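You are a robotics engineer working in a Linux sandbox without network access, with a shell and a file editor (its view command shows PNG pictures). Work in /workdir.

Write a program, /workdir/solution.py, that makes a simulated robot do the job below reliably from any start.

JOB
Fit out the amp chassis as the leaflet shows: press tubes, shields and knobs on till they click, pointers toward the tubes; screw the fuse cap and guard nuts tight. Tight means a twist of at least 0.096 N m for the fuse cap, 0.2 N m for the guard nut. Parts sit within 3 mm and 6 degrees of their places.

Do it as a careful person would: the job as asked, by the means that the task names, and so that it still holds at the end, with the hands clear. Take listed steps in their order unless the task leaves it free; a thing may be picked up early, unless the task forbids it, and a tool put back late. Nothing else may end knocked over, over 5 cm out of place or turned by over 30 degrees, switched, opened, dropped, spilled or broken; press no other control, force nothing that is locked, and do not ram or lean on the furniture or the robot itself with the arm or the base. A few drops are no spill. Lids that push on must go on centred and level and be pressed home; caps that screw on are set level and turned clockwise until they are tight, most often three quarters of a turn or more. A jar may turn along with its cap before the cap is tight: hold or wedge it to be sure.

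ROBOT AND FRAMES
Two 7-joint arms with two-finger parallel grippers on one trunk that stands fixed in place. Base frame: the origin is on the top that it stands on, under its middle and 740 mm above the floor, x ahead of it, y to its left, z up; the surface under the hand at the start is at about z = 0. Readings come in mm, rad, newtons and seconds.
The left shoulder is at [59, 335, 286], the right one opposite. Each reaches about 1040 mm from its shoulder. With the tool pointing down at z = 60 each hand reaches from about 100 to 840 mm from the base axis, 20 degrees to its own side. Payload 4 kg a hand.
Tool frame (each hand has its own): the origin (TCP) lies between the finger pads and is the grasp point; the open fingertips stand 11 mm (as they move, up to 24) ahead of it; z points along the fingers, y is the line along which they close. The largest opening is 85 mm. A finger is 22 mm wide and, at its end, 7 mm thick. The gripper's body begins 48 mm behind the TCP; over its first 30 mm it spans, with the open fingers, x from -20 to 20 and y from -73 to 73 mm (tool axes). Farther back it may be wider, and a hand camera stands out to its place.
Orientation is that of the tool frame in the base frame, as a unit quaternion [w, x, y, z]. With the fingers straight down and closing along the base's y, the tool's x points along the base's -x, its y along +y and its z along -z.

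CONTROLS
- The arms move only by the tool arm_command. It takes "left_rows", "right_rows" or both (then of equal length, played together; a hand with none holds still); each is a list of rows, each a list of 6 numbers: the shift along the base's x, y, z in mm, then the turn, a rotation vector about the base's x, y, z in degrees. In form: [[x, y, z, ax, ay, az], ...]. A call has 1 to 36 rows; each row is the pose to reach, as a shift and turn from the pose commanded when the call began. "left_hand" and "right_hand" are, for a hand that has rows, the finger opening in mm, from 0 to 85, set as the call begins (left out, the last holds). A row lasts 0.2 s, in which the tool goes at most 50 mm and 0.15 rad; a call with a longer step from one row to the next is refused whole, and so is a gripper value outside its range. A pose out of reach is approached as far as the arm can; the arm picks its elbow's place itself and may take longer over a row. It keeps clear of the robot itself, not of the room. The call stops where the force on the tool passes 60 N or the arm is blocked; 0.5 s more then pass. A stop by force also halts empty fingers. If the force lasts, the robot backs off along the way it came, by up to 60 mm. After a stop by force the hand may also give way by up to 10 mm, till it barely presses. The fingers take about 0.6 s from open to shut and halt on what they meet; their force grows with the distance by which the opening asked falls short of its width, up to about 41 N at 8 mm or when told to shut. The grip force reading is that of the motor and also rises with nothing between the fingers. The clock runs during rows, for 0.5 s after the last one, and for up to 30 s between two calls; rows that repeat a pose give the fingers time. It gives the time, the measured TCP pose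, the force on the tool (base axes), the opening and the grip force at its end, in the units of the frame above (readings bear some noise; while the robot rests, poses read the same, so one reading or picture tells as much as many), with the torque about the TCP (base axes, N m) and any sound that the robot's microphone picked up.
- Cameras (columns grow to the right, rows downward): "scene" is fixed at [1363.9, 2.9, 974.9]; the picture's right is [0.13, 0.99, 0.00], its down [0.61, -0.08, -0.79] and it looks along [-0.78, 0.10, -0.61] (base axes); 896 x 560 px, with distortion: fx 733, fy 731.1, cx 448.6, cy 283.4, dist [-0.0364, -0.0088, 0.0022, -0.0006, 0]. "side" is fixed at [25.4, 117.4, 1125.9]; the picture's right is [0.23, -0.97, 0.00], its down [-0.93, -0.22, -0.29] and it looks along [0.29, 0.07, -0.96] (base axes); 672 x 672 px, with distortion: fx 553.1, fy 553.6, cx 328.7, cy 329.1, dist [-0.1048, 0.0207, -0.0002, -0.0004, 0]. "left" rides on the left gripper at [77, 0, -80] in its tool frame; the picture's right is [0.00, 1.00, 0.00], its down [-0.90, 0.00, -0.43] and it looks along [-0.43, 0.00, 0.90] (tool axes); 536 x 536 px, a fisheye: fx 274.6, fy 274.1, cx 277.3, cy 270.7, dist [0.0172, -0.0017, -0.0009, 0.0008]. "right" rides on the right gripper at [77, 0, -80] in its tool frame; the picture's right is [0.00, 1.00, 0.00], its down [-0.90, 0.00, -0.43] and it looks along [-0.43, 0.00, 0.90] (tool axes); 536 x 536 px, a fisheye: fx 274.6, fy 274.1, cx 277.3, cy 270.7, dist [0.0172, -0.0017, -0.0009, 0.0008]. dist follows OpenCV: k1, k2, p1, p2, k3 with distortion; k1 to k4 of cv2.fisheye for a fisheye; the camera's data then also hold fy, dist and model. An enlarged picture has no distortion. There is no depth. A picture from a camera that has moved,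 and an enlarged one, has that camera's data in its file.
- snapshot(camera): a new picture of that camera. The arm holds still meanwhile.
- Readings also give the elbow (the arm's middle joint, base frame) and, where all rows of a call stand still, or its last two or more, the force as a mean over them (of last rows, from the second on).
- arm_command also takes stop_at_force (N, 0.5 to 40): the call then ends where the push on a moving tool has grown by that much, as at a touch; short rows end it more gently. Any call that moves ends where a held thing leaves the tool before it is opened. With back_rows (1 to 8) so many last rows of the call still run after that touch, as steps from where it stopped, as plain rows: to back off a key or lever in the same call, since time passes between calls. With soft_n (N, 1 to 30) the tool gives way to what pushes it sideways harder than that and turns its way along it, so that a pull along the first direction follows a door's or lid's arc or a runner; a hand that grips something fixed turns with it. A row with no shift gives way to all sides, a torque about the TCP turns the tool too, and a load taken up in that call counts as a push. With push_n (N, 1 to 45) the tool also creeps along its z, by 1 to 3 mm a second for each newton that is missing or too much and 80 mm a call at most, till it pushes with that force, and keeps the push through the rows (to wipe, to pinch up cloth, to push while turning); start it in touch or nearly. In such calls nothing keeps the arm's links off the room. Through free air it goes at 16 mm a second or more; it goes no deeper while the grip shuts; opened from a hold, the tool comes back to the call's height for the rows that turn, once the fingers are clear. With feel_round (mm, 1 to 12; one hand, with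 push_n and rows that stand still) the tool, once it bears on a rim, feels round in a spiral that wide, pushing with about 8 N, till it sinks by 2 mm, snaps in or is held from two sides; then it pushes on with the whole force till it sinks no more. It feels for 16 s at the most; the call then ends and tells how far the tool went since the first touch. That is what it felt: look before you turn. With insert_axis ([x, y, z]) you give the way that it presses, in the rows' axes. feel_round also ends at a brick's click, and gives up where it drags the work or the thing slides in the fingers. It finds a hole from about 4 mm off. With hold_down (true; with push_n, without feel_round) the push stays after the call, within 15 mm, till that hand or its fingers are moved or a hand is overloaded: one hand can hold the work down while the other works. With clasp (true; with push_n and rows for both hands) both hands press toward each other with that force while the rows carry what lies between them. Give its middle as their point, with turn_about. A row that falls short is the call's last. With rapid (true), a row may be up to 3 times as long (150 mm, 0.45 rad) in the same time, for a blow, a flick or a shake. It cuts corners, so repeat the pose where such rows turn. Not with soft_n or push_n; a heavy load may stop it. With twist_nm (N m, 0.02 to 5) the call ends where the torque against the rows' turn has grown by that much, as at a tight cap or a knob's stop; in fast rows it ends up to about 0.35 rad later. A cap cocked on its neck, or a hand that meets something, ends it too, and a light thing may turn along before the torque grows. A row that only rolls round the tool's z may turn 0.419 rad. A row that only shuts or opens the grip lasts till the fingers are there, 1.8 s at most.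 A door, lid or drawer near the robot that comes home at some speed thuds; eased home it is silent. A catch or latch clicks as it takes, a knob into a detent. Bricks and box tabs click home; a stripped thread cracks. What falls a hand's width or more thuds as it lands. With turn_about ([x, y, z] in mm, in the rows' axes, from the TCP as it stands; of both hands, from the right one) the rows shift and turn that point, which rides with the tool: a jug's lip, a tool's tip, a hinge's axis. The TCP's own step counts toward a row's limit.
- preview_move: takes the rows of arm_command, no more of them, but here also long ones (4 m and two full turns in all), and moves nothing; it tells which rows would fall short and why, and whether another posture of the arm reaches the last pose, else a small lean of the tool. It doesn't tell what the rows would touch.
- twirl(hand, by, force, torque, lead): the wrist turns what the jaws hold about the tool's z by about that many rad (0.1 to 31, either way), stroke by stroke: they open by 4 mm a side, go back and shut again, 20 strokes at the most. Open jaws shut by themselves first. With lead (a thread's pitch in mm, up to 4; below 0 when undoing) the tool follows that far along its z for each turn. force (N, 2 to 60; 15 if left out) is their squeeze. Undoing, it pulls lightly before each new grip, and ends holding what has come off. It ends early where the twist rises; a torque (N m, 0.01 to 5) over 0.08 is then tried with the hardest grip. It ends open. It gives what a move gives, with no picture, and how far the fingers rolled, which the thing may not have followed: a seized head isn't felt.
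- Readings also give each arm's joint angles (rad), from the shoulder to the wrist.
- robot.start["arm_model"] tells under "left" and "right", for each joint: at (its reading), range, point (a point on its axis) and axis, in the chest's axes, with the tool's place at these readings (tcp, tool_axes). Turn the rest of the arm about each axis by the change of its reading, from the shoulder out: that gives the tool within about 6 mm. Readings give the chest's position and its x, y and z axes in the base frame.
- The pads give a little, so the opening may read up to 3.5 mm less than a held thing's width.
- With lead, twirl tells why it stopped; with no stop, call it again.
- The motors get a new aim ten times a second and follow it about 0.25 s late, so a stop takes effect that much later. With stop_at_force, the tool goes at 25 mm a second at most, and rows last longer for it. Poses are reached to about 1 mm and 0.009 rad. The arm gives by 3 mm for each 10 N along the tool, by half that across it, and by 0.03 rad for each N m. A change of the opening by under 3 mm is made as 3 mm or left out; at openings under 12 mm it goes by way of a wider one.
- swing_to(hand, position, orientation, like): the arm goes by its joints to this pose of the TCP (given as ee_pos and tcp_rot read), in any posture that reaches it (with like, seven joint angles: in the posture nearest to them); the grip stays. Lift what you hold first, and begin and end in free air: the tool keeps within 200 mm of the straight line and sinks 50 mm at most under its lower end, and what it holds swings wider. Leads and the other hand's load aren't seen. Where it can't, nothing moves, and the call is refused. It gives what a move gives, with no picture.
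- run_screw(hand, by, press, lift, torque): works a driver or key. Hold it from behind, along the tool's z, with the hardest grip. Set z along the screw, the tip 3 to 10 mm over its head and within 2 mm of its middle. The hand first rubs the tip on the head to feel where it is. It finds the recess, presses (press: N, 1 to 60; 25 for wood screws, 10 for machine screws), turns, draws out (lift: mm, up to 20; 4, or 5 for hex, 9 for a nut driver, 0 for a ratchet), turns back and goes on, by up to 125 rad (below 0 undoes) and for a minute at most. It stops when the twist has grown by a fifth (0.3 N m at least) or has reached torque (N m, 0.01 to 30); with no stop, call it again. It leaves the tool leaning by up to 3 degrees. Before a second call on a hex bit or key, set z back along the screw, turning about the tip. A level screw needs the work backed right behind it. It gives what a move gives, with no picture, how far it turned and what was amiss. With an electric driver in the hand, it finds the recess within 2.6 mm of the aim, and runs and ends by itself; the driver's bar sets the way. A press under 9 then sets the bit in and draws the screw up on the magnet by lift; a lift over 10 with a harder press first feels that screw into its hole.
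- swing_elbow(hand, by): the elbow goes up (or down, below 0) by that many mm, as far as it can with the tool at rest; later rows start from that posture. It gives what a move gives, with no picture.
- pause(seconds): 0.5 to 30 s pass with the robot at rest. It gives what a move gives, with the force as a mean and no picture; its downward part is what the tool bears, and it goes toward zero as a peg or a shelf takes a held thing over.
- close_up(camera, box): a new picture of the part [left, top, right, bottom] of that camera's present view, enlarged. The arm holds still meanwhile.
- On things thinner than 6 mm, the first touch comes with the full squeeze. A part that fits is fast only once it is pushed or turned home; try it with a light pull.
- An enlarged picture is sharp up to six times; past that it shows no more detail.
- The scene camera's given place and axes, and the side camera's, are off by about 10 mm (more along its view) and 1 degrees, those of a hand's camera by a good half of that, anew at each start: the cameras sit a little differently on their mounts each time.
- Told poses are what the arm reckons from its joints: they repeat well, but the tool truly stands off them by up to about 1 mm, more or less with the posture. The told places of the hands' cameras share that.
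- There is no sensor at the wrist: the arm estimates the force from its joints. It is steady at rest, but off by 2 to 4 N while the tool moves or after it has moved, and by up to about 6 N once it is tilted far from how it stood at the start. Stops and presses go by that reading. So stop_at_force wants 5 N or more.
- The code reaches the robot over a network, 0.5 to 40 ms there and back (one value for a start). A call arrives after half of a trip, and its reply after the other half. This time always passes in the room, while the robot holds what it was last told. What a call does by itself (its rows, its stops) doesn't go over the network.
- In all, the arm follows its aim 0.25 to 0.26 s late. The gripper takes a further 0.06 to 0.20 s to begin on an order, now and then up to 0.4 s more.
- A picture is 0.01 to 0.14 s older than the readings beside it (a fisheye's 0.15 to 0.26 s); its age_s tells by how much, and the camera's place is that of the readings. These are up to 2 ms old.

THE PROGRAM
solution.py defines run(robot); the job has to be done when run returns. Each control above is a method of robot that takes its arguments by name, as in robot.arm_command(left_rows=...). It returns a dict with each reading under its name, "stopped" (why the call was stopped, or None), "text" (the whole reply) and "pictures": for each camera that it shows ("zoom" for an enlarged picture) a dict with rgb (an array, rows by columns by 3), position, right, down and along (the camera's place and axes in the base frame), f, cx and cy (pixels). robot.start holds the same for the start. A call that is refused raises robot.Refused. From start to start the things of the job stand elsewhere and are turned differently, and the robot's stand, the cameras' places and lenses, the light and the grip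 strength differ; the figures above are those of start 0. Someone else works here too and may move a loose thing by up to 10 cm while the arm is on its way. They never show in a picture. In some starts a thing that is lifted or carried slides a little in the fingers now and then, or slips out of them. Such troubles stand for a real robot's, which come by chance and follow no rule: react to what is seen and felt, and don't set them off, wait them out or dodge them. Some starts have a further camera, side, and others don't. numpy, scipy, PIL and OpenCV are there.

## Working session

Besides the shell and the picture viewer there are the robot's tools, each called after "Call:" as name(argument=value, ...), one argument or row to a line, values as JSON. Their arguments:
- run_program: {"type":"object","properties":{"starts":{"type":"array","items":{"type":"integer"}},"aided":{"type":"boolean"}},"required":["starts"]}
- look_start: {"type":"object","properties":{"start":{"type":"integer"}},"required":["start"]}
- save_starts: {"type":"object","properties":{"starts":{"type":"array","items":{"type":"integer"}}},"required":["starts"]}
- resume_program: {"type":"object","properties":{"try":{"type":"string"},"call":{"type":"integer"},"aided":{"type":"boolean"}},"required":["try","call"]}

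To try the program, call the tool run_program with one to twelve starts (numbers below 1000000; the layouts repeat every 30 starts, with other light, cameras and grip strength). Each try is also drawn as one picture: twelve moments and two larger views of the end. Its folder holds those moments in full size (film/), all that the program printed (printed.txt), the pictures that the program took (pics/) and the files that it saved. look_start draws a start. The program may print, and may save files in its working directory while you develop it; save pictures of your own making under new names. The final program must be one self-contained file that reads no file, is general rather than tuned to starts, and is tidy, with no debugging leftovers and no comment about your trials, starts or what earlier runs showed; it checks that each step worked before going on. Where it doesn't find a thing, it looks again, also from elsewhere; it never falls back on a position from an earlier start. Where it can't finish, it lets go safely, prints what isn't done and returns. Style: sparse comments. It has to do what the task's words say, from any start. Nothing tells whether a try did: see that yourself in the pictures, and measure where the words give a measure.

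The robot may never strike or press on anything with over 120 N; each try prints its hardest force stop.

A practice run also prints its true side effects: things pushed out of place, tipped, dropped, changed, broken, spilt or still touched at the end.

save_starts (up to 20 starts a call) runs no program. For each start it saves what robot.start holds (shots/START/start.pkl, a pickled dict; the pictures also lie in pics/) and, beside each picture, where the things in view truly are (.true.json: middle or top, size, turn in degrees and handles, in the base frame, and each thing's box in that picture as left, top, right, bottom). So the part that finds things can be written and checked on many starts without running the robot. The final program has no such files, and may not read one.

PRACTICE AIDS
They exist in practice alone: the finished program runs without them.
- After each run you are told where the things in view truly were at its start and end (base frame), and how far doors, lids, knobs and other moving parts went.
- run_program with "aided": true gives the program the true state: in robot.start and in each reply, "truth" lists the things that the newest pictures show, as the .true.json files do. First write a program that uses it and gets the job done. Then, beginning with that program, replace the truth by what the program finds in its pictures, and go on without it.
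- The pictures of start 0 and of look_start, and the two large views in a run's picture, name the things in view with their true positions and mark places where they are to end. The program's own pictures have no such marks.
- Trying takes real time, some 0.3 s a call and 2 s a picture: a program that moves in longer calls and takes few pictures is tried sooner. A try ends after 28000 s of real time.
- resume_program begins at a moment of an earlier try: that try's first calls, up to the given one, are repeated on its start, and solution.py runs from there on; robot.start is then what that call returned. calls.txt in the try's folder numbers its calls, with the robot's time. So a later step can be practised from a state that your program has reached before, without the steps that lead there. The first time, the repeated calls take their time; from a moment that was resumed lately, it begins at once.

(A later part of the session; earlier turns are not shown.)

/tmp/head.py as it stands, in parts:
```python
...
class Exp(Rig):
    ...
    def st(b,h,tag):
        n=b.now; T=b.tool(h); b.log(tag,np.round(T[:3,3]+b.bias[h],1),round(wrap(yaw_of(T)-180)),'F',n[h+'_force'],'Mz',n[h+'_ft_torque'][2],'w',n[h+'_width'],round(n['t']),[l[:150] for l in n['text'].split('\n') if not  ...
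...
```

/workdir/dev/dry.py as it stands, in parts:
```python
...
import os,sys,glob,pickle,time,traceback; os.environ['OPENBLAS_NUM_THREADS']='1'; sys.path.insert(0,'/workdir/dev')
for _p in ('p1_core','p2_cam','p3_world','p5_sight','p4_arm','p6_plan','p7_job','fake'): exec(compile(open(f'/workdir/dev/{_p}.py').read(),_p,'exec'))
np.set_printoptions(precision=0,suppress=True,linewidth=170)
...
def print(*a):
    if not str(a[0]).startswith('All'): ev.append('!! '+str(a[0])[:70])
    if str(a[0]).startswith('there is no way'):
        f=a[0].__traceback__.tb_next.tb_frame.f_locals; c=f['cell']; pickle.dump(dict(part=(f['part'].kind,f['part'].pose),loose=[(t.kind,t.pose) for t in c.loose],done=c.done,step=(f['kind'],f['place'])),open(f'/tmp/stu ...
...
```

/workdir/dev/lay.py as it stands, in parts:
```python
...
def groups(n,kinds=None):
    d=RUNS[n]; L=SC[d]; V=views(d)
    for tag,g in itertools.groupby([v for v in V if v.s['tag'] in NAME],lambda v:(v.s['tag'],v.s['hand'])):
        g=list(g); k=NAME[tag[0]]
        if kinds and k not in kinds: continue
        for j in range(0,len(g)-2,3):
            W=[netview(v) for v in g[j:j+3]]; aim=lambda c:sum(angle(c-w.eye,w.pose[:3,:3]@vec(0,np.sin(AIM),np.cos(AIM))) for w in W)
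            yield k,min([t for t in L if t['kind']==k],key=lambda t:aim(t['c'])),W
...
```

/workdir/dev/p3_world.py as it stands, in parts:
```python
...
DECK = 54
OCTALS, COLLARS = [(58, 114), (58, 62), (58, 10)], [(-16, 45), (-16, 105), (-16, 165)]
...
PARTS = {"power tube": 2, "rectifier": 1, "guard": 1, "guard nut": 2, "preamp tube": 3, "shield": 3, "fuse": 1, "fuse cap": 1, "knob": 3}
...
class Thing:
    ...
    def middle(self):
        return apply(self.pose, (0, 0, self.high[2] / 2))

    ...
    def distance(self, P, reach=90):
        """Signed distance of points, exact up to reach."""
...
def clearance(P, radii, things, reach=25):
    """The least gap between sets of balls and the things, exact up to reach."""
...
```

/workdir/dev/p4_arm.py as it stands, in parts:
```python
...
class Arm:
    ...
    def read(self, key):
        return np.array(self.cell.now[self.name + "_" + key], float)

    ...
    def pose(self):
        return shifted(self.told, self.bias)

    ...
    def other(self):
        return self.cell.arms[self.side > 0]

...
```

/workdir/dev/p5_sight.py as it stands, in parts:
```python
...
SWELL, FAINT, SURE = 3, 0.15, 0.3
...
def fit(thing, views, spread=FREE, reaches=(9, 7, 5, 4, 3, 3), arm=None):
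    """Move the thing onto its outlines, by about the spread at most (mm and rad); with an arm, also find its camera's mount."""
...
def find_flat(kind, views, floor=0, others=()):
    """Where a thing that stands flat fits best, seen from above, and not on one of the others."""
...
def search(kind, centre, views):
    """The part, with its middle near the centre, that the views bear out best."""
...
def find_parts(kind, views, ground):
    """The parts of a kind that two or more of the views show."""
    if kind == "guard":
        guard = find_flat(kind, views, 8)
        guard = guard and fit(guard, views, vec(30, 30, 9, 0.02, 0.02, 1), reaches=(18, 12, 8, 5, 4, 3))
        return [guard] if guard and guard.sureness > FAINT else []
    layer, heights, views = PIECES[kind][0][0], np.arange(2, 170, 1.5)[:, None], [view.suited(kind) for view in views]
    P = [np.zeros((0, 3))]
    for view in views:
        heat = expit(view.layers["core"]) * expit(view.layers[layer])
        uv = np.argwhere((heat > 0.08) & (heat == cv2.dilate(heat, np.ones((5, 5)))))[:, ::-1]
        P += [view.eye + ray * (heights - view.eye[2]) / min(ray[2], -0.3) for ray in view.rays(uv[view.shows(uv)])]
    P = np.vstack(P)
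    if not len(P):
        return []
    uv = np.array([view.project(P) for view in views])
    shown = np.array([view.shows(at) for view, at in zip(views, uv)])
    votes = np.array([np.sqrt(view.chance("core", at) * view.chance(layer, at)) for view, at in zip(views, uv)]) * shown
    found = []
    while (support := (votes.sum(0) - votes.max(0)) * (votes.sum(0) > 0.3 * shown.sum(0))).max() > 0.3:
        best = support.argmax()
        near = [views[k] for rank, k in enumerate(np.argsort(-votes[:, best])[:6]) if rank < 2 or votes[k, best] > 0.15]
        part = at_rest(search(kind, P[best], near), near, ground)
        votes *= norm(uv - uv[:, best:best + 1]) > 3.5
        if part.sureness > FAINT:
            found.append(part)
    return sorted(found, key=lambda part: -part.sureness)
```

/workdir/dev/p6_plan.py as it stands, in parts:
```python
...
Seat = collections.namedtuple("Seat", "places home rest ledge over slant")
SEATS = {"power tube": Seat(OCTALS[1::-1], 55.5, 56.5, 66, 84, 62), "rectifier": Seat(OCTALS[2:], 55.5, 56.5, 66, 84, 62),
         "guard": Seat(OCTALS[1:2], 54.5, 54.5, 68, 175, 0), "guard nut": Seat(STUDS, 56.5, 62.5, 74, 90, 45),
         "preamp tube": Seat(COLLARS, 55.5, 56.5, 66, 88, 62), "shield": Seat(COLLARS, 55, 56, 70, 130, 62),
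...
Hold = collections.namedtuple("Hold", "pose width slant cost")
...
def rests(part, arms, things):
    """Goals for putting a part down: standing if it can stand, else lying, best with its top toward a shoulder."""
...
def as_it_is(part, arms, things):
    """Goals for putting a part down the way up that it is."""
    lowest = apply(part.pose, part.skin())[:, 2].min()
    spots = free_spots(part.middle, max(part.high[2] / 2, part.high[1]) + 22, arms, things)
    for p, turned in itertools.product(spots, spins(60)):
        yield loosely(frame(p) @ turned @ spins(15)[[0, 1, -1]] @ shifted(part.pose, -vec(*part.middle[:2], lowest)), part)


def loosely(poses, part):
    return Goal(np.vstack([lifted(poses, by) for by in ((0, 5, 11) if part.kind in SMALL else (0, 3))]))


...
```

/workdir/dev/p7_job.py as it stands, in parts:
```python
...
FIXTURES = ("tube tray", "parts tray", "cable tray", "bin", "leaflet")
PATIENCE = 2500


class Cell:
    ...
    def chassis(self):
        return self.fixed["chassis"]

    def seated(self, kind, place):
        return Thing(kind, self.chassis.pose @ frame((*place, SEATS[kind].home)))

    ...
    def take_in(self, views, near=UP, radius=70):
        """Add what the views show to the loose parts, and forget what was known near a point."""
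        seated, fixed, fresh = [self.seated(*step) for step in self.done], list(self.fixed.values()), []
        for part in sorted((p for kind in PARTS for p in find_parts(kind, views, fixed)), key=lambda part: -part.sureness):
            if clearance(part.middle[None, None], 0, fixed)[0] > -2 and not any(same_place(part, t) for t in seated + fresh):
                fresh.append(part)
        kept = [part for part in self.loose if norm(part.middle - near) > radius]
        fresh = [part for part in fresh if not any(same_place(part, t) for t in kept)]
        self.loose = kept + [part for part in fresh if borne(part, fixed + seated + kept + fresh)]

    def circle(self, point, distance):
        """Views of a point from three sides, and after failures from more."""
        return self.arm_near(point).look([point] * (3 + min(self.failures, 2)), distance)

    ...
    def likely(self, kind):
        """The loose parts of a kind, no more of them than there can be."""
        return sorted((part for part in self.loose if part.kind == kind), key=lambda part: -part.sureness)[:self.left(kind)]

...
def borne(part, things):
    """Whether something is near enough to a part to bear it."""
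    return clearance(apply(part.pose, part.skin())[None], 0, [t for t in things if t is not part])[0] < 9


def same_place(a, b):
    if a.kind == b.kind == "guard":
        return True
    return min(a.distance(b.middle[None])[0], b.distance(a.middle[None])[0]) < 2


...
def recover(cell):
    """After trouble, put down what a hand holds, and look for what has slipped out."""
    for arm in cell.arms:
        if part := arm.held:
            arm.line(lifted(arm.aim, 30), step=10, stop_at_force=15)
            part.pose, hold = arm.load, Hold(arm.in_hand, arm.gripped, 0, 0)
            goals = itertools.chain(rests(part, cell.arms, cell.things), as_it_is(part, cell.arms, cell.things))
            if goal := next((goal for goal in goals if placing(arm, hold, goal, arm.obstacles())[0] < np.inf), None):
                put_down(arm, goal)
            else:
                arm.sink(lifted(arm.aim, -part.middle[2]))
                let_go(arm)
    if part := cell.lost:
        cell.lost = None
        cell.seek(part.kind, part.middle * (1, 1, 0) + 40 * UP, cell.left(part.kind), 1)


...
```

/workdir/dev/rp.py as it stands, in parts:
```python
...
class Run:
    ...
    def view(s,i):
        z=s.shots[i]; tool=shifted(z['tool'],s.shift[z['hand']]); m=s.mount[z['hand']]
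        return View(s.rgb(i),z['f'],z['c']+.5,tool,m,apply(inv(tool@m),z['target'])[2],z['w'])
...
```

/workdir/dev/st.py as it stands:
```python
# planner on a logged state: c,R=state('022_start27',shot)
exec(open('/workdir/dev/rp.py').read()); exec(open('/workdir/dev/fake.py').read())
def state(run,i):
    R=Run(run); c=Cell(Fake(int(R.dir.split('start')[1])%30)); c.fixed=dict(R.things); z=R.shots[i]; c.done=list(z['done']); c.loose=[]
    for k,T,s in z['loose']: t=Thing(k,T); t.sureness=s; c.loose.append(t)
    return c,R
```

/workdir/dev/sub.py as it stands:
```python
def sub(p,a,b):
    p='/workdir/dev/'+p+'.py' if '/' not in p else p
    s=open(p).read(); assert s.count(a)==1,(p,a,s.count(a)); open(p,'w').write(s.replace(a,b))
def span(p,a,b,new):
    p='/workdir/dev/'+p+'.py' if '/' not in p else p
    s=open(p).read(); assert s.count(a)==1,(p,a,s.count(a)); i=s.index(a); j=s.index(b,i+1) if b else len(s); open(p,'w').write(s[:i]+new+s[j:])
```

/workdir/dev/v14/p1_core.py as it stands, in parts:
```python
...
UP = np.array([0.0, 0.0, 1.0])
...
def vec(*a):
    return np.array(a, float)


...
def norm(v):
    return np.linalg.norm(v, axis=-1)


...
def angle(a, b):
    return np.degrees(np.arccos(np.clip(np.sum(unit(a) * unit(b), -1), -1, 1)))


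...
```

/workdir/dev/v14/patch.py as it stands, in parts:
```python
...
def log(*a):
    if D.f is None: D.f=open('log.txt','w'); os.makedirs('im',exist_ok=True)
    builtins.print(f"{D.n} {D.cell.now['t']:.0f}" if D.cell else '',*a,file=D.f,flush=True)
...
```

```bash
cd /workdir/dev; cat > slides.py <<'E'
import re,glob,sys,numpy as np
np.set_printoptions(precision=1,suppress=True)
for f in sorted(glob.glob('/workdir/runs/02[1-9]*/log.txt')):
    prev=None; kind=None; n=0
    for l in open(f,errors='ignore'):
        if '== closer' in l: kind=l.split('closer ')[1].split(' [')[0]
        if '== pick' in l: prev=None; pk=' '.join(l.split()[4:9])
        m=re.search(r'\| \[.*?\] t([\d.]+) err\[(.*?)\] dt(-?[\d.]+)',l)
        if m:
            e=np.array(m[2].split(),float); dt=float(m[3]); t=float(m[1])
            if prev is not None and ('swing' in l or 'pick' in l) and (abs(np.linalg.norm(e)-np.linalg.norm(prev[0]))>2.5 or abs(abs(dt)-abs(prev[1]))>4) and np.linalg.norm(e)<40: print(f.split('/')[3],l.split()[0],kind,pk,'t',t,prev[0],prev[1],'->',e,dt)
            if prev is None and np.linalg.norm(e)>3.5: print(f.split('/')[3],l.split()[0],kind,pk,'t',t,'FIRST',e,dt)
            prev=e,dt
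E
python3 slides.py | cut -c1-170
```

```text
021_start12 138 power tube left slant60 w29.5 open43.5 tilt33 t 0.2 [0.7 0.8 0.5] -0.5 -> [ 0.9 -5.5  6.7] -3.8
021_start12 149 power tube left slant60 w29.5 open43.5 tilt33 t 89.8 [ 1.1 -5.8  7.3] -3.7 -> [-1.9 -2.1 -1. ] -3.2
021_start12 186 power tube left slant60 w29.5 open43.5 tilt33 t 0.0 [ 2.  -0.4  0.1] -0.7 -> [ 0.7 -4.6  3.3] -1.0
021_start12 253 rectifier left slant60 w37.6 open51.6 tilt33 t 89.5 FIRST [-0.5 -5.2 -0.6] 1.5
021_start12 254 rectifier left slant60 w37.6 open51.6 tilt33 t 0.2 [-0.5 -5.2 -0.6] 1.5 -> [4.9 2.9 8.4] -1.8
021_start12 265 rectifier left slant60 w37.6 open51.6 tilt33 t 90.1 [5.3 1.2 7.5] -4.4 -> [-1.7 -1.  -0.8] 5.1
021_start12 576 preamp tube left slant0 w21 open35 tilt0 t 0.1 [ 0.6 -1.2 -0. ] 0.1 -> [2.8 0.1 3.8] -0.9
021_start12 729 preamp tube left slant60 w21 open35 tilt30 t 0.1 [-2.6  0.8  1.8] 0.2 -> [ 1.3 -4.8  4.6] -0.9
021_start12 780 preamp tube left slant60 w21 open35 tilt30 t 46.5 [ 0.1 -0.8 -0.2] -0.0 -> [ 0.  -4.1  1.7] -0.5
021_start12 792 preamp tube left slant60 w21 open35 tilt30 t 90.0 [ 0.9 -5.4  4.8] 0.2 -> [ 0.1 -1.  -0.1] -0.0
021_start12 826 preamp tube left slant60 w21 open35 tilt30 t 46.4 [-0.  -1.2  0.3] -0.2 -> [-1.  -3.7  1.5] -0.6
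021_start12 827 preamp tube left slant60 w21 open35 tilt30 t 0.2 [-1.  -3.7  1.5] -0.6 -> [ 1.3 -5.   5.3] 0.2
021_start12 838 preamp tube left slant60 w21 open35 tilt30 t 89.9 [ 1.4 -5.   5.3] -0.8 -> [-0.4 -1.7 -0.3] -0.1
021_start12 876 preamp tube left slant60 w21 open35 tilt30 t 46.6 [-0.3 -0.8 -0.5] -0.1 -> [-0.8 -4.3  1.7] -0.4
021_start12 888 preamp tube left slant60 w21 open35 tilt30 t 90.0 [ 1.4 -5.4  5. ] -0.9 -> [-0.7 -1.6  0. ] 0.0
021_start12 960 preamp tube left slant60 w21 open35 tilt30 t 0.1 [-0.8 -3.4  1.5] -0.6 -> [ 0.7 -5.   5.1] -0.9
021_start12 971 preamp tube left slant60 w21 open35 tilt30 t 90.0 [ 1.4 -4.6  5.4] -0.7 -> [ 0.6 -1.1 -0.1] -0.0
021_start12 1008 preamp tube left slant60 w21 open35 tilt30 t 46.4 [-0.1 -0.8  0.2] -0.2 -> [-0.  -2.8  4.2] 2.4
021_start12 1020 preamp tube left slant60 w21 open35 tilt30 t 90.2 [ 1.2 -2.3  5.5] -1.8 -> [-2.6 -2.7  4.6] 6.2
021_start12 1058 preamp tube left slant60 w21 open35 tilt30 t 46.6 [ 0.3 -1.8 -0.1] -0.2 -> [-0.6 -4.8  2.4] -0.4
021_start12 1070 preamp tube left slant60 w21 open35 tilt30 t 90.0 [ 0.7 -4.3  5.9] -0.6 -> [-0.6 -1.8  0. ] -1.0
021_start12 1149 preamp tube left slant60 w21 open35 tilt30 t 90.2 [ 1.  -3.4  4.4] -1.4 -> [ 0.7 -0.8  1.8] 1.2
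021_start12 1187 preamp tube left slant60 w21 open35 tilt30 t 46.4 [-0.2 -0.8 -0.5] -0.2 -> [-0.6 -4.2  2.3] -0.6
021_start12 1188 preamp tube left slant60 w21 open35 tilt30 t 0.1 [-0.6 -4.2  2.3] -0.6 -> [ 0.8 -4.8  5.8] -0.9
021_start12 1199 preamp tube left slant60 w21 open35 tilt30 t 89.8 [ 0.8 -5.1  6.1] -0.7 -> [ 0.1 -1.5 -0.3] -0.2
021_start15 140 power tube left slant90 w29.5 open43.5 tilt15 t 75.4 [-0.7 -1.3 -0.3] 1.4 -> [-3.  -3.   1.4] 0.4
021_start15 174 power tube left slant60 w29.5 open43.5 tilt33 t 0.2 [-0.9 -1.1 -0.2] 0.7 -> [-0.5 -3.   2.5] -0.8
021_start15 286 rectifier right slant60 w37.6 open51.6 tilt33 t 89.5 FIRST [-4.  -1.1  0.2] 0.5
021_start15 349 rectifier right slant60 w37.6 open51.6 tilt29 t 0.1 [-1.2 -0.8  0.7] 0.3 -> [-1.6  0.9  4.5] 0.1
021_start16 135 power tube left slant60 w29.5 open43.5 tilt33 t 93.4 FIRST [1.7 0.3 4.1] -7.6
021_start17 578 preamp tube right slant60 w21 open35 tilt30 t 0.2 [-1.3  0.9  0.2] -1.0 -> [1.8 0.5 3.9] 0.2
021_start18 132 power tube left slant0 w29.5 open43.5 tilt1 t 1.5 FIRST [0.8 0.  3.7] 1.5
022_start19 106 power tube left slant60 w29.5 open43.5 tilt33 t 49.4 [ 0.3 -0.2 -0.2] 0.1 -> [-1.2  2.2 -1.7] -0.6
022_start19 107 power tube left slant60 w29.5 open43.5 tilt33 t 8.3 [-1.2  2.2 -1.7] -0.6 -> [ 1.3  4.5 -3.3] -0.7
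022_start19 609 preamp tube left slant60 w21 open35 tilt30 t 0.1 [ 3.6 -0.5  0.4] -0.5 -> [ 5.1  2.8 -2.1] -0.9
022_start19 694 shield left slant60 w31.5 open45.5 tilt30 t 2.2 [ 0.7 -0.5 -1. ] 0.2 -> [-0.4 -0.6 -4.7] 0.2
022_start19 785 shield left slant60 w31.5 open45.5 tilt30 t 0.2 [1.8 0.3 0.3] -0.0 -> [ 4.6  4.  -2.6] -0.8
022_start20 206 power tube right slant45 w29.5 open43.5 tilt48 t 0.2 [0.5 1.  0.6] 0.4 -> [-0.   3.8  2.8] -3.8
022_start21 688 shield left slant38 w31.5 open45.5 tilt52 t 90.0 FIRST [-2.5 -0.9 -4.3] 9.0
022_start23 485 preamp tube left slant90 w21 open35 tilt15 t 90.0 FIRST [ 3.8 -0.2  0.5] -1.0
022_start28 99 power tube left slant60 w29.5 open43.5 tilt33 t 93.2 FIRST [ 2.2 -1.9 -2.6] -0.8
022_start28 681 shield right slant60 w32 open46 tilt30 t 90.4 FIRST [ 6.2 -6.4 28.7] 0.4
023_start301 99 guard right slant0 w46 open60 tilt0 t 0.1 [-0.5 -0.1  0.3] 0.5 -> [-0.3 -0.1  6.9] 0.1
023_start301 117 guard nut right slant0 w25 open39 tilt0 t 0.0 FIRST [ 0.   1.7 63.3] 0.0
023_start301 471 guard nut right slant165 w25 open39 tilt5 t 155.3 [0.3 0.8 1.3] -20.1 -> [-0.5  0.8  1.9] -4.7
023_start301 472 guard nut right slant165 w25 open39 tilt5 t 159.8 [-0.5  0.8  1.9] -4.7 -> [0.2 1.6 1.3] 19.8
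023_start301 506 guard nut right slant0 w25 open39 tilt9 t 9.2 FIRST [-0.2  0.9 -3.4] -169.8
023_start301 580 guard nut right slant165 w25 open39 tilt10 t 174.5 FIRST [-0.  -1.4 39.9] -5.5
023_start301 720 guard nut right slant150 w25 open39 tilt25 t 175.4 [0.2 0.4 1.3] -4.9 -> [-0.1 -0.1  1.6] -0.6
023_start303 331 guard nut right slant165 w25 open39 tilt9 t 173.7 [-0.6 -0.3  0.8] -6.4 -> [-0.6  0.2  0.1] -0.3
023_start303 348 guard nut right slant165 w25 open39 tilt8 t 172.6 [-1.2 -0.3  0. ] -7.4 -> [-1.1 -0.2 -0.1] -2.4
023_start303 420 guard nut right slant165 w25 open39 tilt9 t 173.3 [-0.3 -0.3  0.9] -6.5 -> [-1.5 -0.3 -0.1] 2.3
023_start303 456 guard nut right slant165 w25 open39 tilt5 t 160.0 [-0.4 -0.1  0.5] -20.0 -> [-0.1  0.1 -0.1] -3.0
023_start303 494 guard nut right slant165 w25 open39 tilt6 t 157.8 [-1.2 -0.3  0.8] -8.9 -> [-0.5  0.2  0.1] 3.8
023_start304 100 guard right slant0 w46 open60 tilt0 t 0.3 FIRST [ 0.  -3.9  0. ] 0.3
023_start304 120 guard nut right slant0 w25 open39 tilt0 t 0.0 FIRST [-0.7 -3.7 -0.1] 0.0
023_start304 556 guard nut right slant165 w25 open39 tilt10 t 175.3 FIRST [-0.4 -3.3  1.5] -4.7
023_start304 594 guard nut right slant165 w25 open39 tilt12 t 176.9 FIRST [-1.  -3.6  0.3] -3.1
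023_start304 660 guard nut right slant150 w25 open39 tilt27 t 177.5 FIRST [-0.9 -3.7 -0.5] -2.5
023_start304 694 guard nut right slant165 w25 open39 tilt11 t 175.8 FIRST [-0.6 -3.7  0.2] -4.2
023_start305 1032 knob right slant135 w23 open37 tilt45 t 179.5 FIRST [-2.2  0.1 -2.9] -0.5
023_start305 1061 knob left slant135 w32 open46 tilt17 t 106.7 [-0.8 -0.1 -0.2] -5.6 -> [-1.1  0.1  0.7] -1.3
023_start305 1062 knob left slant135 w32 open46 tilt17 t 90.2 [-1.1  0.1  0.7] -1.3 -> [-1.  -0.2  0.4] -5.8
023_start306 383 guard nut right slant15 w25 open39 tilt15 t 0.3 FIRST [-6.5  5.3  0.4] -0.7
023_start307 284 guard nut right slant0 w25 open39 tilt0 t 62.2 [-0.3 -0.4 -1.9] -14.0 -> [-0.4 -0.5 -1. ] -7.8
023_start48 631 fuse right slant60 w6 open20 tilt30 t 92.7 [-1.2  0.8  0.1] -0.1 -> [-1.6  1.1 -0.4] 5.7
023_start48 632 fuse right slant60 w6 open20 tilt30 t 89.9 [-1.6  1.1 -0.4] 5.7 -> [-1.   0.9 -0.2] -0.1
024_start400 402 guard nut right slant15.0 w25 open39 tilt12 t 31.3 [ 0.8 -0.6 -2.2] -151.7 -> [ 1.9 -1.  -1.4] -90.7
024_start400 403 guard nut right slant15.0 w25 open39 tilt12 t 47.0 [ 1.9 -1.  -1.4] -90.7 -> [ 1.7 -1.  -1.3] -60.0
024_start400 404 guard nut right slant15.0 w25 open39 tilt12 t 51.4 [ 1.7 -1.  -1.3] -60.0 -> [ 1.8 -1.6 -1. ] -50.6
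024_start400 406 guard nut right slant15.0 w25 open39 tilt12 t 33.4 [ 2.  -2.3 -1.7] -52.0 -> [-0.3 -2.9 -2. ] -98.6
024_start400 407 guard nut right slant15.0 w25 open39 tilt12 t 71.0 [-0.3 -2.9 -2. ] -98.6 -> [-0.8 -0.6 -2.1] -64.0
024_start400 408 guard nut right slant15.0 w25 open39 tilt12 t 84.6 [-0.8 -0.6 -2.1] -64.0 -> [-1.6 -0.1 -1.6] -37.4
024_start400 473 fuse right slant60 w6 open20 tilt30 t 126.6 [ 0.3 -0.9  0.1] -0.0 -> [ 0.9 -1.7  0.2] 73.6
024_start400 517 fuse right slant60 w6 open20 tilt30 t 53.9 [ 1.4 -1.  -0.1] 0.0 -> [ 1.7 -0.5 -1.2] -72.1
024_start400 518 fuse right slant60 w6 open20 tilt30 t 80.7 [ 1.7 -0.5 -1.2] -72.1 -> [ 0.7 -0.4 -0.8] -19.3
024_start402 1209 fuse right slant60 w6 open20 tilt30 t 79.5 [-0.6 -0.5 -0.4] -0.1 -> [-0.7 -0.4 -0.2] -20.5
024_start402 1210 fuse right slant60 w6 open20 tilt30 t 104.8 [-0.7 -0.4 -0.2] -20.5 -> [-1.4  0.  -0.5] 29.8
024_start402 1211 fuse right slant60 w6 open20 tilt30 t 90.0 [-1.4  0.  -0.5] 29.8 -> [-0.9 -1.  -0.1] 0.0
024_start404 888 guard nut right slant130.89726360893994 w25.49651695722679 open39.49651695722679 tilt56 t 135.4 [-1.3 -0.1  1.4] -8.3 -> [-1.7  1.   1.2] -1.6
024_start404 892 guard nut right slant130.89726360893994 w25.49651695722679 open39.49651695722679 tilt56 t 90.2 [-2.5  1.8  0.2] 1.5 -> [-2.   2.8  0.2] 7.2
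024_start406 701 fuse left slant60 w6 open20 tilt30 t 115.0 [ 1.6 -0.4 -0.3] 0.0 -> [ 1.5 -0.6 -0.3] 50.0
024_start406 736 fuse left slant60 w6 open20 tilt30 t 69.2 [ 1.5 -0.1  0. ] 0.0 -> [ 1.2  0.5 -0.1] -41.8
024_start406 737 fuse left slant60 w6 open20 tilt30 t 88.7 [ 1.2  0.5 -0.1] -41.8 -> [1.  0.4 0.3] -3.3
024_start409 582 fuse right slant60 w6 open20 tilt30 t 69.8 [-1.1 -0.2  0.1] 0.0 -> [ 0.4 -0.3 -0.9] -39.2
024_start78 187 knob left slant105.99999999460967 w22.99832349767496 open36.99832349767496 tilt16 t 90.2 FIRST [-0.3 -3.6 -1.4] 9.2
024_start78 1097 fuse left slant180 w32.000000001284775 open46.000000001284775 tilt0 t 135.6 [-0.1 -0.6  0. ] 0.2 -> [-0.2 -1.  -0.3] 91.6
024_start78 1098 fuse left slant180 w32.000000001284775 open46.000000001284775 tilt0 t 159.9 [-0.2 -1.  -0.3] 91.6 -> [-0.7 -1.6  0. ] 139.9
024_start78 1099 fuse left slant180 w32.000000001284775 open46.000000001284775 tilt0 t 106.5 [-0.7 -1.6  0. ] 139.9 -> [-0.4 -0.8  1.8] 32.5
024_start78 1100 fuse left slant180 w32.000000001284775 open46.000000001284775 tilt0 t 166.7 [-0.4 -0.8  1.8] 32.5 -> [-0.5 -0.8  0.7] 153.7
024_start78 1101 fuse left slant180 w32.000000001284775 open46.000000001284775 tilt0 t 121.1 [-0.5 -0.8  0.7] 153.7 -> [ 0.1 -0.7 -0.5] 63.1
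024_start78 1102 fuse left slant180 w32.000000001284775 open46.000000001284775 tilt0 t 75.4 [ 0.1 -0.7 -0.5] 63.1 -> [ 0.8 -1.2 -0.4] -28.6
024_start78 1103 fuse left slant180 w32.000000001284775 open46.000000001284775 tilt0 t 90.0 [ 0.8 -1.2 -0.4] -28.6 -> [ 0.7 -1.1 -0.3] -0.0
025_start600 150 power tube left slant60 w33 open47 tilt33 t 93.4 FIRST [-0.5 -4.6 26.9] 0.4
025_start600 289 guard right slant0 w46 open60 tilt0 t 0.2 FIRST [ 0.5  0.6 24.1] 0.2
025_start604 353 guard nut right slant0 w25 open39 tilt0 t 0.1 FIRST [-7.6  3.   0.1] -0.9
025_start604 406 guard nut left slant52 w25 open39 tilt12 t 47.8 [ 0.5  0.6 -3.3] -45.5 -> [-2.1 -0.5 -2.5] -41.2
025_start604 407 guard nut left slant52 w25 open39 tilt12 t 20.2 [-2.1 -0.5 -2.5] -41.2 -> [-0.3 -3.1 -0.8] -45.8
025_start606 219 guard right slant0 w46 open60 tilt0 t 0.3 [ 1.1  0.8 -0.1] 0.6 -> [0.4 0.8 4. ] 0.3
025_start607 132 power tube left slant60 w30 open44 tilt33 t 0.3 [ 0.4 -0.1  0. ] 0.4 -> [0.5 0.4 3.8] -0.7
025_start608 672 shield right slant60 w32 open46 tilt30 t 90.0 FIRST [-2.3  0.6 -4. ] 7.0
025_start608 831 fuse cap right slant106 w24 open38 tilt16 t 90.2 [-0.6  0.2 -0.6] 0.1 -> [ 6.1  2.6 35.1] 0.2
025_start609 570 shield left slant60 w32 open46 tilt30 t 0.1 [ 0.3 -0.9  1.2] 0.4 -> [-0.3 -0.9  4.3] -1.9
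028_start632 138 power tube left slant60 w30 open44 tilt33 t 93.4 FIRST [ 0.4  2.8 -2.1] 3.4
028_start632 200 guard right slant0 w46 open60 tilt0 t 0.1 [0.8 1.1 1.2] 0.2 -> [-0.2  0.9  7.7] 0.1
028_start642 193 guard right slant0 w46 open60 tilt0 t 0.2 [-1.  -0.  -1.1] 0.2 -> [-1.2 -0.9  4. ] 0.2
028_start642 515 preamp tube left slant60 w21 open27 tilt30 t 54.8 [-1.5  1.6 -0.9] -0.0 -> [-4.7  0.1  1.5] -0.2
028_start643 219 guard right slant0 w46 open60 tilt2 t 0.3 [0.8 0.4 0.4] -0.8 -> [1.1 0.6 3.5] 0.3
028_start644 357 guard nut right slant0 w25 open39 tilt0 t 6.9 [-1.   0.  -1.7] -13.0 -> [-0.5  0.7 -1.9] -0.1
028_start644 358 guard nut right slant0 w25 open39 tilt0 t 0.3 [-0.5  0.7 -1.9] -0.1 -> [-1.5  0.5 -1.2] -13.7
028_start645 132 power tube left slant90 w30 open44 tilt15 t 86.1 [3.  0.4 0. ] 1.3 -> [ 0.1 -0.3  0.1] 1.1
028_start647 193 guard right slant0 w46 open60 tilt0 t 0.1 [0.4 0.1 1.3] 0.2 -> [ 0.7 -1.   5.4] 0.1
028_start657 767 shield right slant38 w32 open46 tilt52 t 89.8 FIRST [-1.5  0.4 -4.4] 7.8
```

```bash
cd /workdir/dev; mkdir -p v15; cp p[1-7]_*.py v15/; cat > t1.py <<'E'
exec(open('/workdir/dev/sub.py').read())
sub('p5_sight','''        guard = find_flat(kind, views, 8)
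        guard = guard and fit(guard, views, vec(30, 30, 9, 0.02, 0.02, 1), reaches=(18, 12, 8, 5, 4, 3))
        return [guard] if guard and guard.sureness > FAINT else []
''','''        guards = filter(None, (find_flat(kind, views, floor) for floor in (8, DECK)))
        guards = [fit(guard, views, vec(30, 30, 9, 0.02, 0.02, 1), reaches=(18, 12, 8, 5, 4, 3)) for guard in guards]
        return [guard for guard in guards if guard.sureness > FAINT]
''')
sub('p6_plan','Seat(OCTALS[1:2], 54.5, 54.5, 68, 175, 0)','Seat(OCTALS[1:2], 54.5, 54.5, 74, 175, 0)')
span('p7_job','''        for part in sorted((p for kind in PARTS for p in find_parts''','''    def circle(self''','''        for part in sorted((p for kind in PARTS for p in find_parts(kind, views, fixed)), key=lambda part: -part.sureness):
            if clearance(part.middle[None, None], 0, fixed)[0] > -3.5 and not any(same_place(part, t) for t in fresh):
                fresh.append(part)
        kept = [part for part in self.loose if norm(part.middle - near) > radius]
        fresh = [part for part in fresh if not any(same_place(part, t) for t in kept + seated if COVERS.get(part.kind) != t.kind)]
        self.loose = kept + [part for part in fresh if borne(part, fixed + seated + kept + fresh)]
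        self.loose = [part for part in self.loose if part.sureness > SURE or part in self.likely(part.kind)]

''')
sub('p7_job','''    if a.kind == b.kind == "guard":
        return True
    return min(a.distance(b.middle[None])[0], b.distance(a.middle[None])[0]) < 2
''','''    return min((one.distance(other.middle[None])[0] for one, other in ((a, b), (b, a)) if other.kind != "guard"), default=0) < 2
''')
sub('p7_job','''PATIENCE = 2500
''','''COVERS = {"shield": "preamp tube", "fuse cap": "fuse"}
PATIENCE = 2500
''')
sub('p7_job','''            part.pose, hold = arm.load, Hold(arm.in_hand, arm.gripped, 0, 0)
            goals = itertools.chain(rests(part, cell.arms, cell.things), as_it_is(part, cell.arms, cell.things))
''','''            part.pose, hold, back = arm.load, Hold(arm.in_hand, arm.gripped, 0, 0), loosely(part.pose[None], part)
            goals = itertools.chain(rests(part, cell.arms, cell.things), as_it_is(part, cell.arms, cell.things), [back])
''')
E
cat sub.py; python3 t1.py; sed -n '/def take_in/,/def circle/p' p7_job.py; cat chk.py
```

```text
def sub(p,a,b):
    p='/workdir/dev/'+p+'.py' if '/' not in p else p
    s=open(p).read(); assert s.count(a)==1,(p,a,s.count(a)); open(p,'w').write(s.replace(a,b))
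def span(p,a,b,new):
    p='/workdir/dev/'+p+'.py' if '/' not in p else p
    s=open(p).read(); assert s.count(a)==1,(p,a,s.count(a)); i=s.index(a); j=s.index(b,i+1) if b else len(s); open(p,'w').write(s[:i]+new+s[j:])
    def take_in(self, views, near=UP, radius=70):
        """Add what the views show to the loose parts, and forget what was known near a point."""
        seated, fixed, fresh = [self.seated(*step) for step in self.done], list(self.fixed.values()), []
        for part in sorted((p for kind in PARTS for p in find_parts(kind, views, fixed)), key=lambda part: -part.sureness):
            if clearance(part.middle[None, None], 0, fixed)[0] > -3.5 and not any(same_place(part, t) for t in fresh):
                fresh.append(part)
        kept = [part for part in self.loose if norm(part.middle - near) > radius]
        fresh = [part for part in fresh if not any(same_place(part, t) for t in kept + seated if COVERS.get(part.kind) != t.kind)]
        self.loose = kept + [part for part in fresh if borne(part, fixed + seated + kept + fresh)]
        self.loose = [part for part in self.loose if part.sureness > SURE or part in self.likely(part.kind)]

    def circle(self, point, distance):
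# check_seat views of the logs: can a moved chassis be found again
exec(open('/workdir/dev/st.py').read())
import re
rng=np.random.default_rng(0)
steps=[(k,p) for k,s in SEATS.items() for p in s.places]
for name in sys.argv[1:]:
    R=Run(name); ch=R.fixed['chassis']; L=open(R.dir+'/log.txt').read()
    pairs=re.findall(r'(\d+) \d+ == check \[.*?\n(?:.*\n)*?(\d+) \d+ == checked',L); seen=set()
    for a,b in pairs:
        I=[i for i,z in enumerate(R.shots) if int(a)<z['call']<=int(b)]; home=R.shots[I[0]]['target']; key=(tuple(home.round()),len(I)>3)
        if key in seen and '606' not in name: continue
        seen.add(key); V=[R.view(i) for i in I]; tr=[t for t in R.shots[I[-1]]['truth'] if t['name']=='amp chassis']; row=[]
        err=lambda s:norm(apply(s.pose@inv(ch),home)-home)
        for d in (0,15,30):
            u=rng.random()*6.28; T=nudged(ch,vec(d*np.cos(u),d*np.sin(u),0,0,0,rng.normal()*d/300),home)
            s=fit(Thing('chassis',T),V,FLAT,reaches=(25,18,12,8,5,4,3)); row.append(f'{d}: s{s.sureness:.2f} e{err(s):.1f}')
        f=find_flat('chassis',V); f=f and fit(f,V,FLAT,reaches=(25,18,12,8,5,4,3))
        print(name[4:],a,steps[len(R.shots[I[0]]['done'])][0],len(I),*row,'flat',f and f's{f.sureness:.2f} e{err(f):.1f} yaw{yaw_of(f.pose)-yaw_of(ch):.1f}',sep=' | ',flush=True)
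```

```bash
cd /workdir/dev; cat > t1.py <<'E'
exec(open('/workdir/dev/sub.py').read())
span('p7_job','''        seated, fixed, fresh = [self.seated''','''        self.loose = kept + [part''','''        seated, fixed, fresh = [self.seated(*step) for step in self.done], list(self.fixed.values()), []
        kept = [part for part in self.loose if norm(part.middle - near) > radius]
        found = [part for kind in PARTS for part in find_parts(kind, views, fixed)]
        found = sorted((part for part in found if clearance(part.middle[None, None], 0, fixed)[0] > -3.5), key=lambda part: -part.sureness)
        for rank, part in enumerate(found):
            rivals = found[:rank] + kept + [t for t in seated if t.kind != COVERS.get(part.kind)]
            fresh += [part] * (not any(same_place(part, t) for t in rivals))
''')
E
python3 t1.py; cat > ph.py <<'E'
# phantoms near the chassis in logged circles
exec(open('/workdir/dev/st.py').read())
import time
NAME={'power tube':'power tube','rectifier tube':'rectifier','preamp tube':'preamp tube','tube shield':'shield','guard nut':'guard nut','fuse cap':'fuse cap','fuse':'fuse','pointer knob':'knob','tube guard':'guard'}
for name in sys.argv[1:]:
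    c,R=state(name,0); S=R.shots; groups=[]
    for i,z in enumerate(S):
        if z['tag']=='circle':
            if groups and groups[-1][-1]==i-1 and norm(S[i-1]['target']-z['target'])<.01: groups[-1].append(i)
            else: groups.append([i])
    seen=set()
    for g in groups:
        z=S[g[0]]; key=(tuple(z['target'].round(-1)),len(z['done']))
        if c.chassis.distance(z['target'][None])[0]>45 or len(g)<2 or key in seen: continue
        seen.add(key); c.done=list(z['done']); c.loose=[]; t0=time.time(); c.take_in([R.view(i) for i in g],z['target'],0); out=[]
        for p in c.loose:
            d=min([norm(p.middle-t['centre']) for t in S[g[-1]]['truth'] if NAME.get(t['name'])==p.kind]+[999])
            if p.middle[2]>DECK and c.chassis.distance(p.middle[None])[0]<100: out.append(f"{p.kind} {p.middle} t{angle(p.axis,UP):.0f} s{p.sureness:.2f} d{d:.0f}")
        print(name[4:],g[0],len(g),len(c.done),f'{time.time()-t0:.0f}s',*out,sep=' | ',flush=True)
E
(python3 ph.py 028_start632 028_start645 028_start631 028_start636 028_start642 028_start643 > /tmp/a.txt &  python3 ph.py 028_start644 028_start646 028_start647 028_start648 028_start649 028_start657 > /tmp/b.txt; wait); cat /tmp/a.txt /tmp/b.txt | awk -F'|' 'NF>5' | cut -c1-220; cat /tmp/a.txt /tmp/b.txt | wc -l
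```

```text
start632 | 63 | 4 | 3 | 1s | guard [332.3 134.  110.7] t0 s0.36 d3
start632 | 71 | 4 | 3 | 1s | guard [332.8 133.8 112.8] t0 s0.39 d2
start645 | 75 | 3 | 3 | 1s | guard [333.6  75.  111.3] t0 s0.34 d1 | shield [305.7 185.3 147.5] t128 s0.16 d195
start645 | 84 | 9 | 4 | 3s | guard nut [338.6 196.2  70.2] t5 s0.77 d2
start645 | 93 | 5 | 4 | 1s | guard nut [338.4 196.1  70.4] t3 s0.77 d2
start631 | 63 | 3 | 3 | 1s | guard [384.2 -18.  111.7] t0 s0.35 d2
start631 | 158 | 3 | 12 | 1s | fuse [ 254.5 -244.6   67.2] t31 s0.25 d6
start631 | 179 | 3 | 14 | 1s | knob [ 247.7 -160.3   68.8] t3 s0.38 d1
start631 | 188 | 3 | 15 | 1s | knob [247.2 -95.6  64.6] t0 s0.35 d65
start636 | 69 | 3 | 3 | 1s | guard [384.5 -18.2 109.3] t1 s0.40 d3
start636 | 153 | 3 | 12 | 1s | fuse [ 251.4 -240.2   82.7] t40 s0.20 d13
start636 | 168 | 3 | 14 | 1s | knob [ 247.3 -160.9   69.6] t1 s0.39 d214
start636 | 177 | 3 | 15 | 1s | knob [246.5 -96.6  64.6] t0 s0.45 d273
start636 | 192 | 3 | 16 | 1s | knob [247.2 -30.9  69.1] t2 s0.47 d3
start642 | 63 | 3 | 3 | 1s | guard [391.8 180.3 110.9] t0 s0.33 d3
start642 | 162 | 3 | 12 | 1s | fuse [262.3 -47.2  68.3] t23 s0.23 d6
start642 | 189 | 3 | 14 | 1s | knob [255.3  37.8  69.7] t4 s0.47 d227
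start642 | 198 | 3 | 15 | 1s | knob [255.9 102.4  69.6] t3 s0.46 d288
start642 | 207 | 3 | 16 | 1s | knob [255.9 167.6  68.4] t5 s0.42 d4
start643 | 69 | 3 | 3 | 1s | guard [339.1  31.1 110.5] t0 s0.33 d2
start643 | 150 | 3 | 12 | 1s | fuse [ 204.6 -184.3   87.7] t21 s0.28 d19
start643 | 184 | 3 | 14 | 1s | knob [ 201.3 -109.9   71.2] t4 s0.39 d186
start643 | 196 | 3 | 15 | 1s | knob [201.9 -45.   64.6] t0 s0.47 d242
start643 | 214 | 3 | 16 | 1s | knob [202.7  19.4  68.2] t3 s0.57 d2
start644 | 63 | 3 | 3 | 1s | guard [400.1  -7.5 110. ] t0 s0.36 d3
start644 | 135 | 3 | 12 | 2s | fuse [ 269.8 -231.7   68.3] t6 s0.22 d2
start644 | 150 | 3 | 14 | 1s | knob [ 264.  -150.4   69.3] t2 s0.39 d4
start644 | 159 | 3 | 15 | 1s | knob [264.  -85.4  69.2] t4 s0.37 d65
start644 | 168 | 3 | 16 | 1s | knob [264.3 -20.7  69.7] t2 s0.53 d129
start646 | 63 | 3 | 3 | 1s | guard [384.1 180.9 111.1] t0 s0.35 d1
start646 | 90 | 3 | 6 | 1s | shield [243.2 388.5  96.8] t150 s0.21 d60
start646 | 162 | 3 | 12 | 1s | fuse [251.4 -39.6  69.3] t9 s0.25 d2
start646 | 177 | 3 | 14 | 1s | knob [247.8  40.3  68.9] t1 s0.40 d245
start646 | 186 | 3 | 15 | 1s | knob [247.7 104.8  68.9] t3 s0.50 d306
start646 | 195 | 3 | 16 | 1s | knob [247.4 169.6  69.4] t2 s0.42 d3
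start647 | 63 | 3 | 3 | 1s | guard [409.8 -23.4 111.1] t1 s0.30 d1
start647 | 161 | 3 | 12 | 1s | fuse [ 261.9 -238.4   70.6] t20 s0.24 d6
start647 | 176 | 3 | 14 | 1s | knob [ 261.  -152.6   70.4] t2 s0.41 d271
start647 | 217 | 3 | 16 | 1s | knob [272.5 -23.1  70.8] t3 s0.42 d65
start648 | 63 | 3 | 3 | 1s | guard [332.1 133.2 111.2] t0 s0.42 d1
start648 | 237 | 3 | 12 | 1s | fuse [200.6 -88.8  68.6] t8 s0.24 d3
start648 | 252 | 3 | 14 | 1s | knob [196.5 -10.5  70.1] t4 s0.47 d168
start648 | 261 | 3 | 15 | 1s | knob [196.8  55.6  69.2] t3 s0.48 d227
start648 | 291 | 3 | 16 | 1s | knob [197.1 120.   70.5] t0 s0.48 d3
start649 | 39 | 3 | 0 | 1s | fuse [336.8 153.9  56.4] t15 s0.22 d460
start649 | 43 | 4 | 0 | 1s | fuse [330.4 151.5  70.5] t17 s0.20 d459
start649 | 72 | 3 | 3 | 1s | guard [333.1  32.  110.7] t0 s0.37 d1
start649 | 183 | 3 | 12 | 1s | fuse [ 204.3 -196.    68.2] t25 s0.26 d7
start649 | 198 | 3 | 14 | 1s | knob [ 196.6 -109.9   69.2] t1 s0.46 d187
start649 | 207 | 3 | 15 | 1s | knob [196.3 -45.6  64.6] t0 s0.51 d249 | shield [266.4   7.9 143.9] t160 s0.34 d59
start649 | 222 | 3 | 16 | 1s | knob [197.2  20.1  69.7] t2 s0.54 d3
start657 | 63 | 3 | 3 | 1s | guard [ 273.1 -153.6  111.4] t0 s0.41 d1
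start657 | 164 | 3 | 12 | 1s | fuse [409.2  65.9  67.6] t8 s0.34 d3
start657 | 185 | 3 | 14 | 1s | knob [413.4 -15.1  70.5] t2 s0.40 d399
start657 | 200 | 3 | 15 | 1s | knob [411.7 -80.8  64.6] t0 s0.46 d6
93
```

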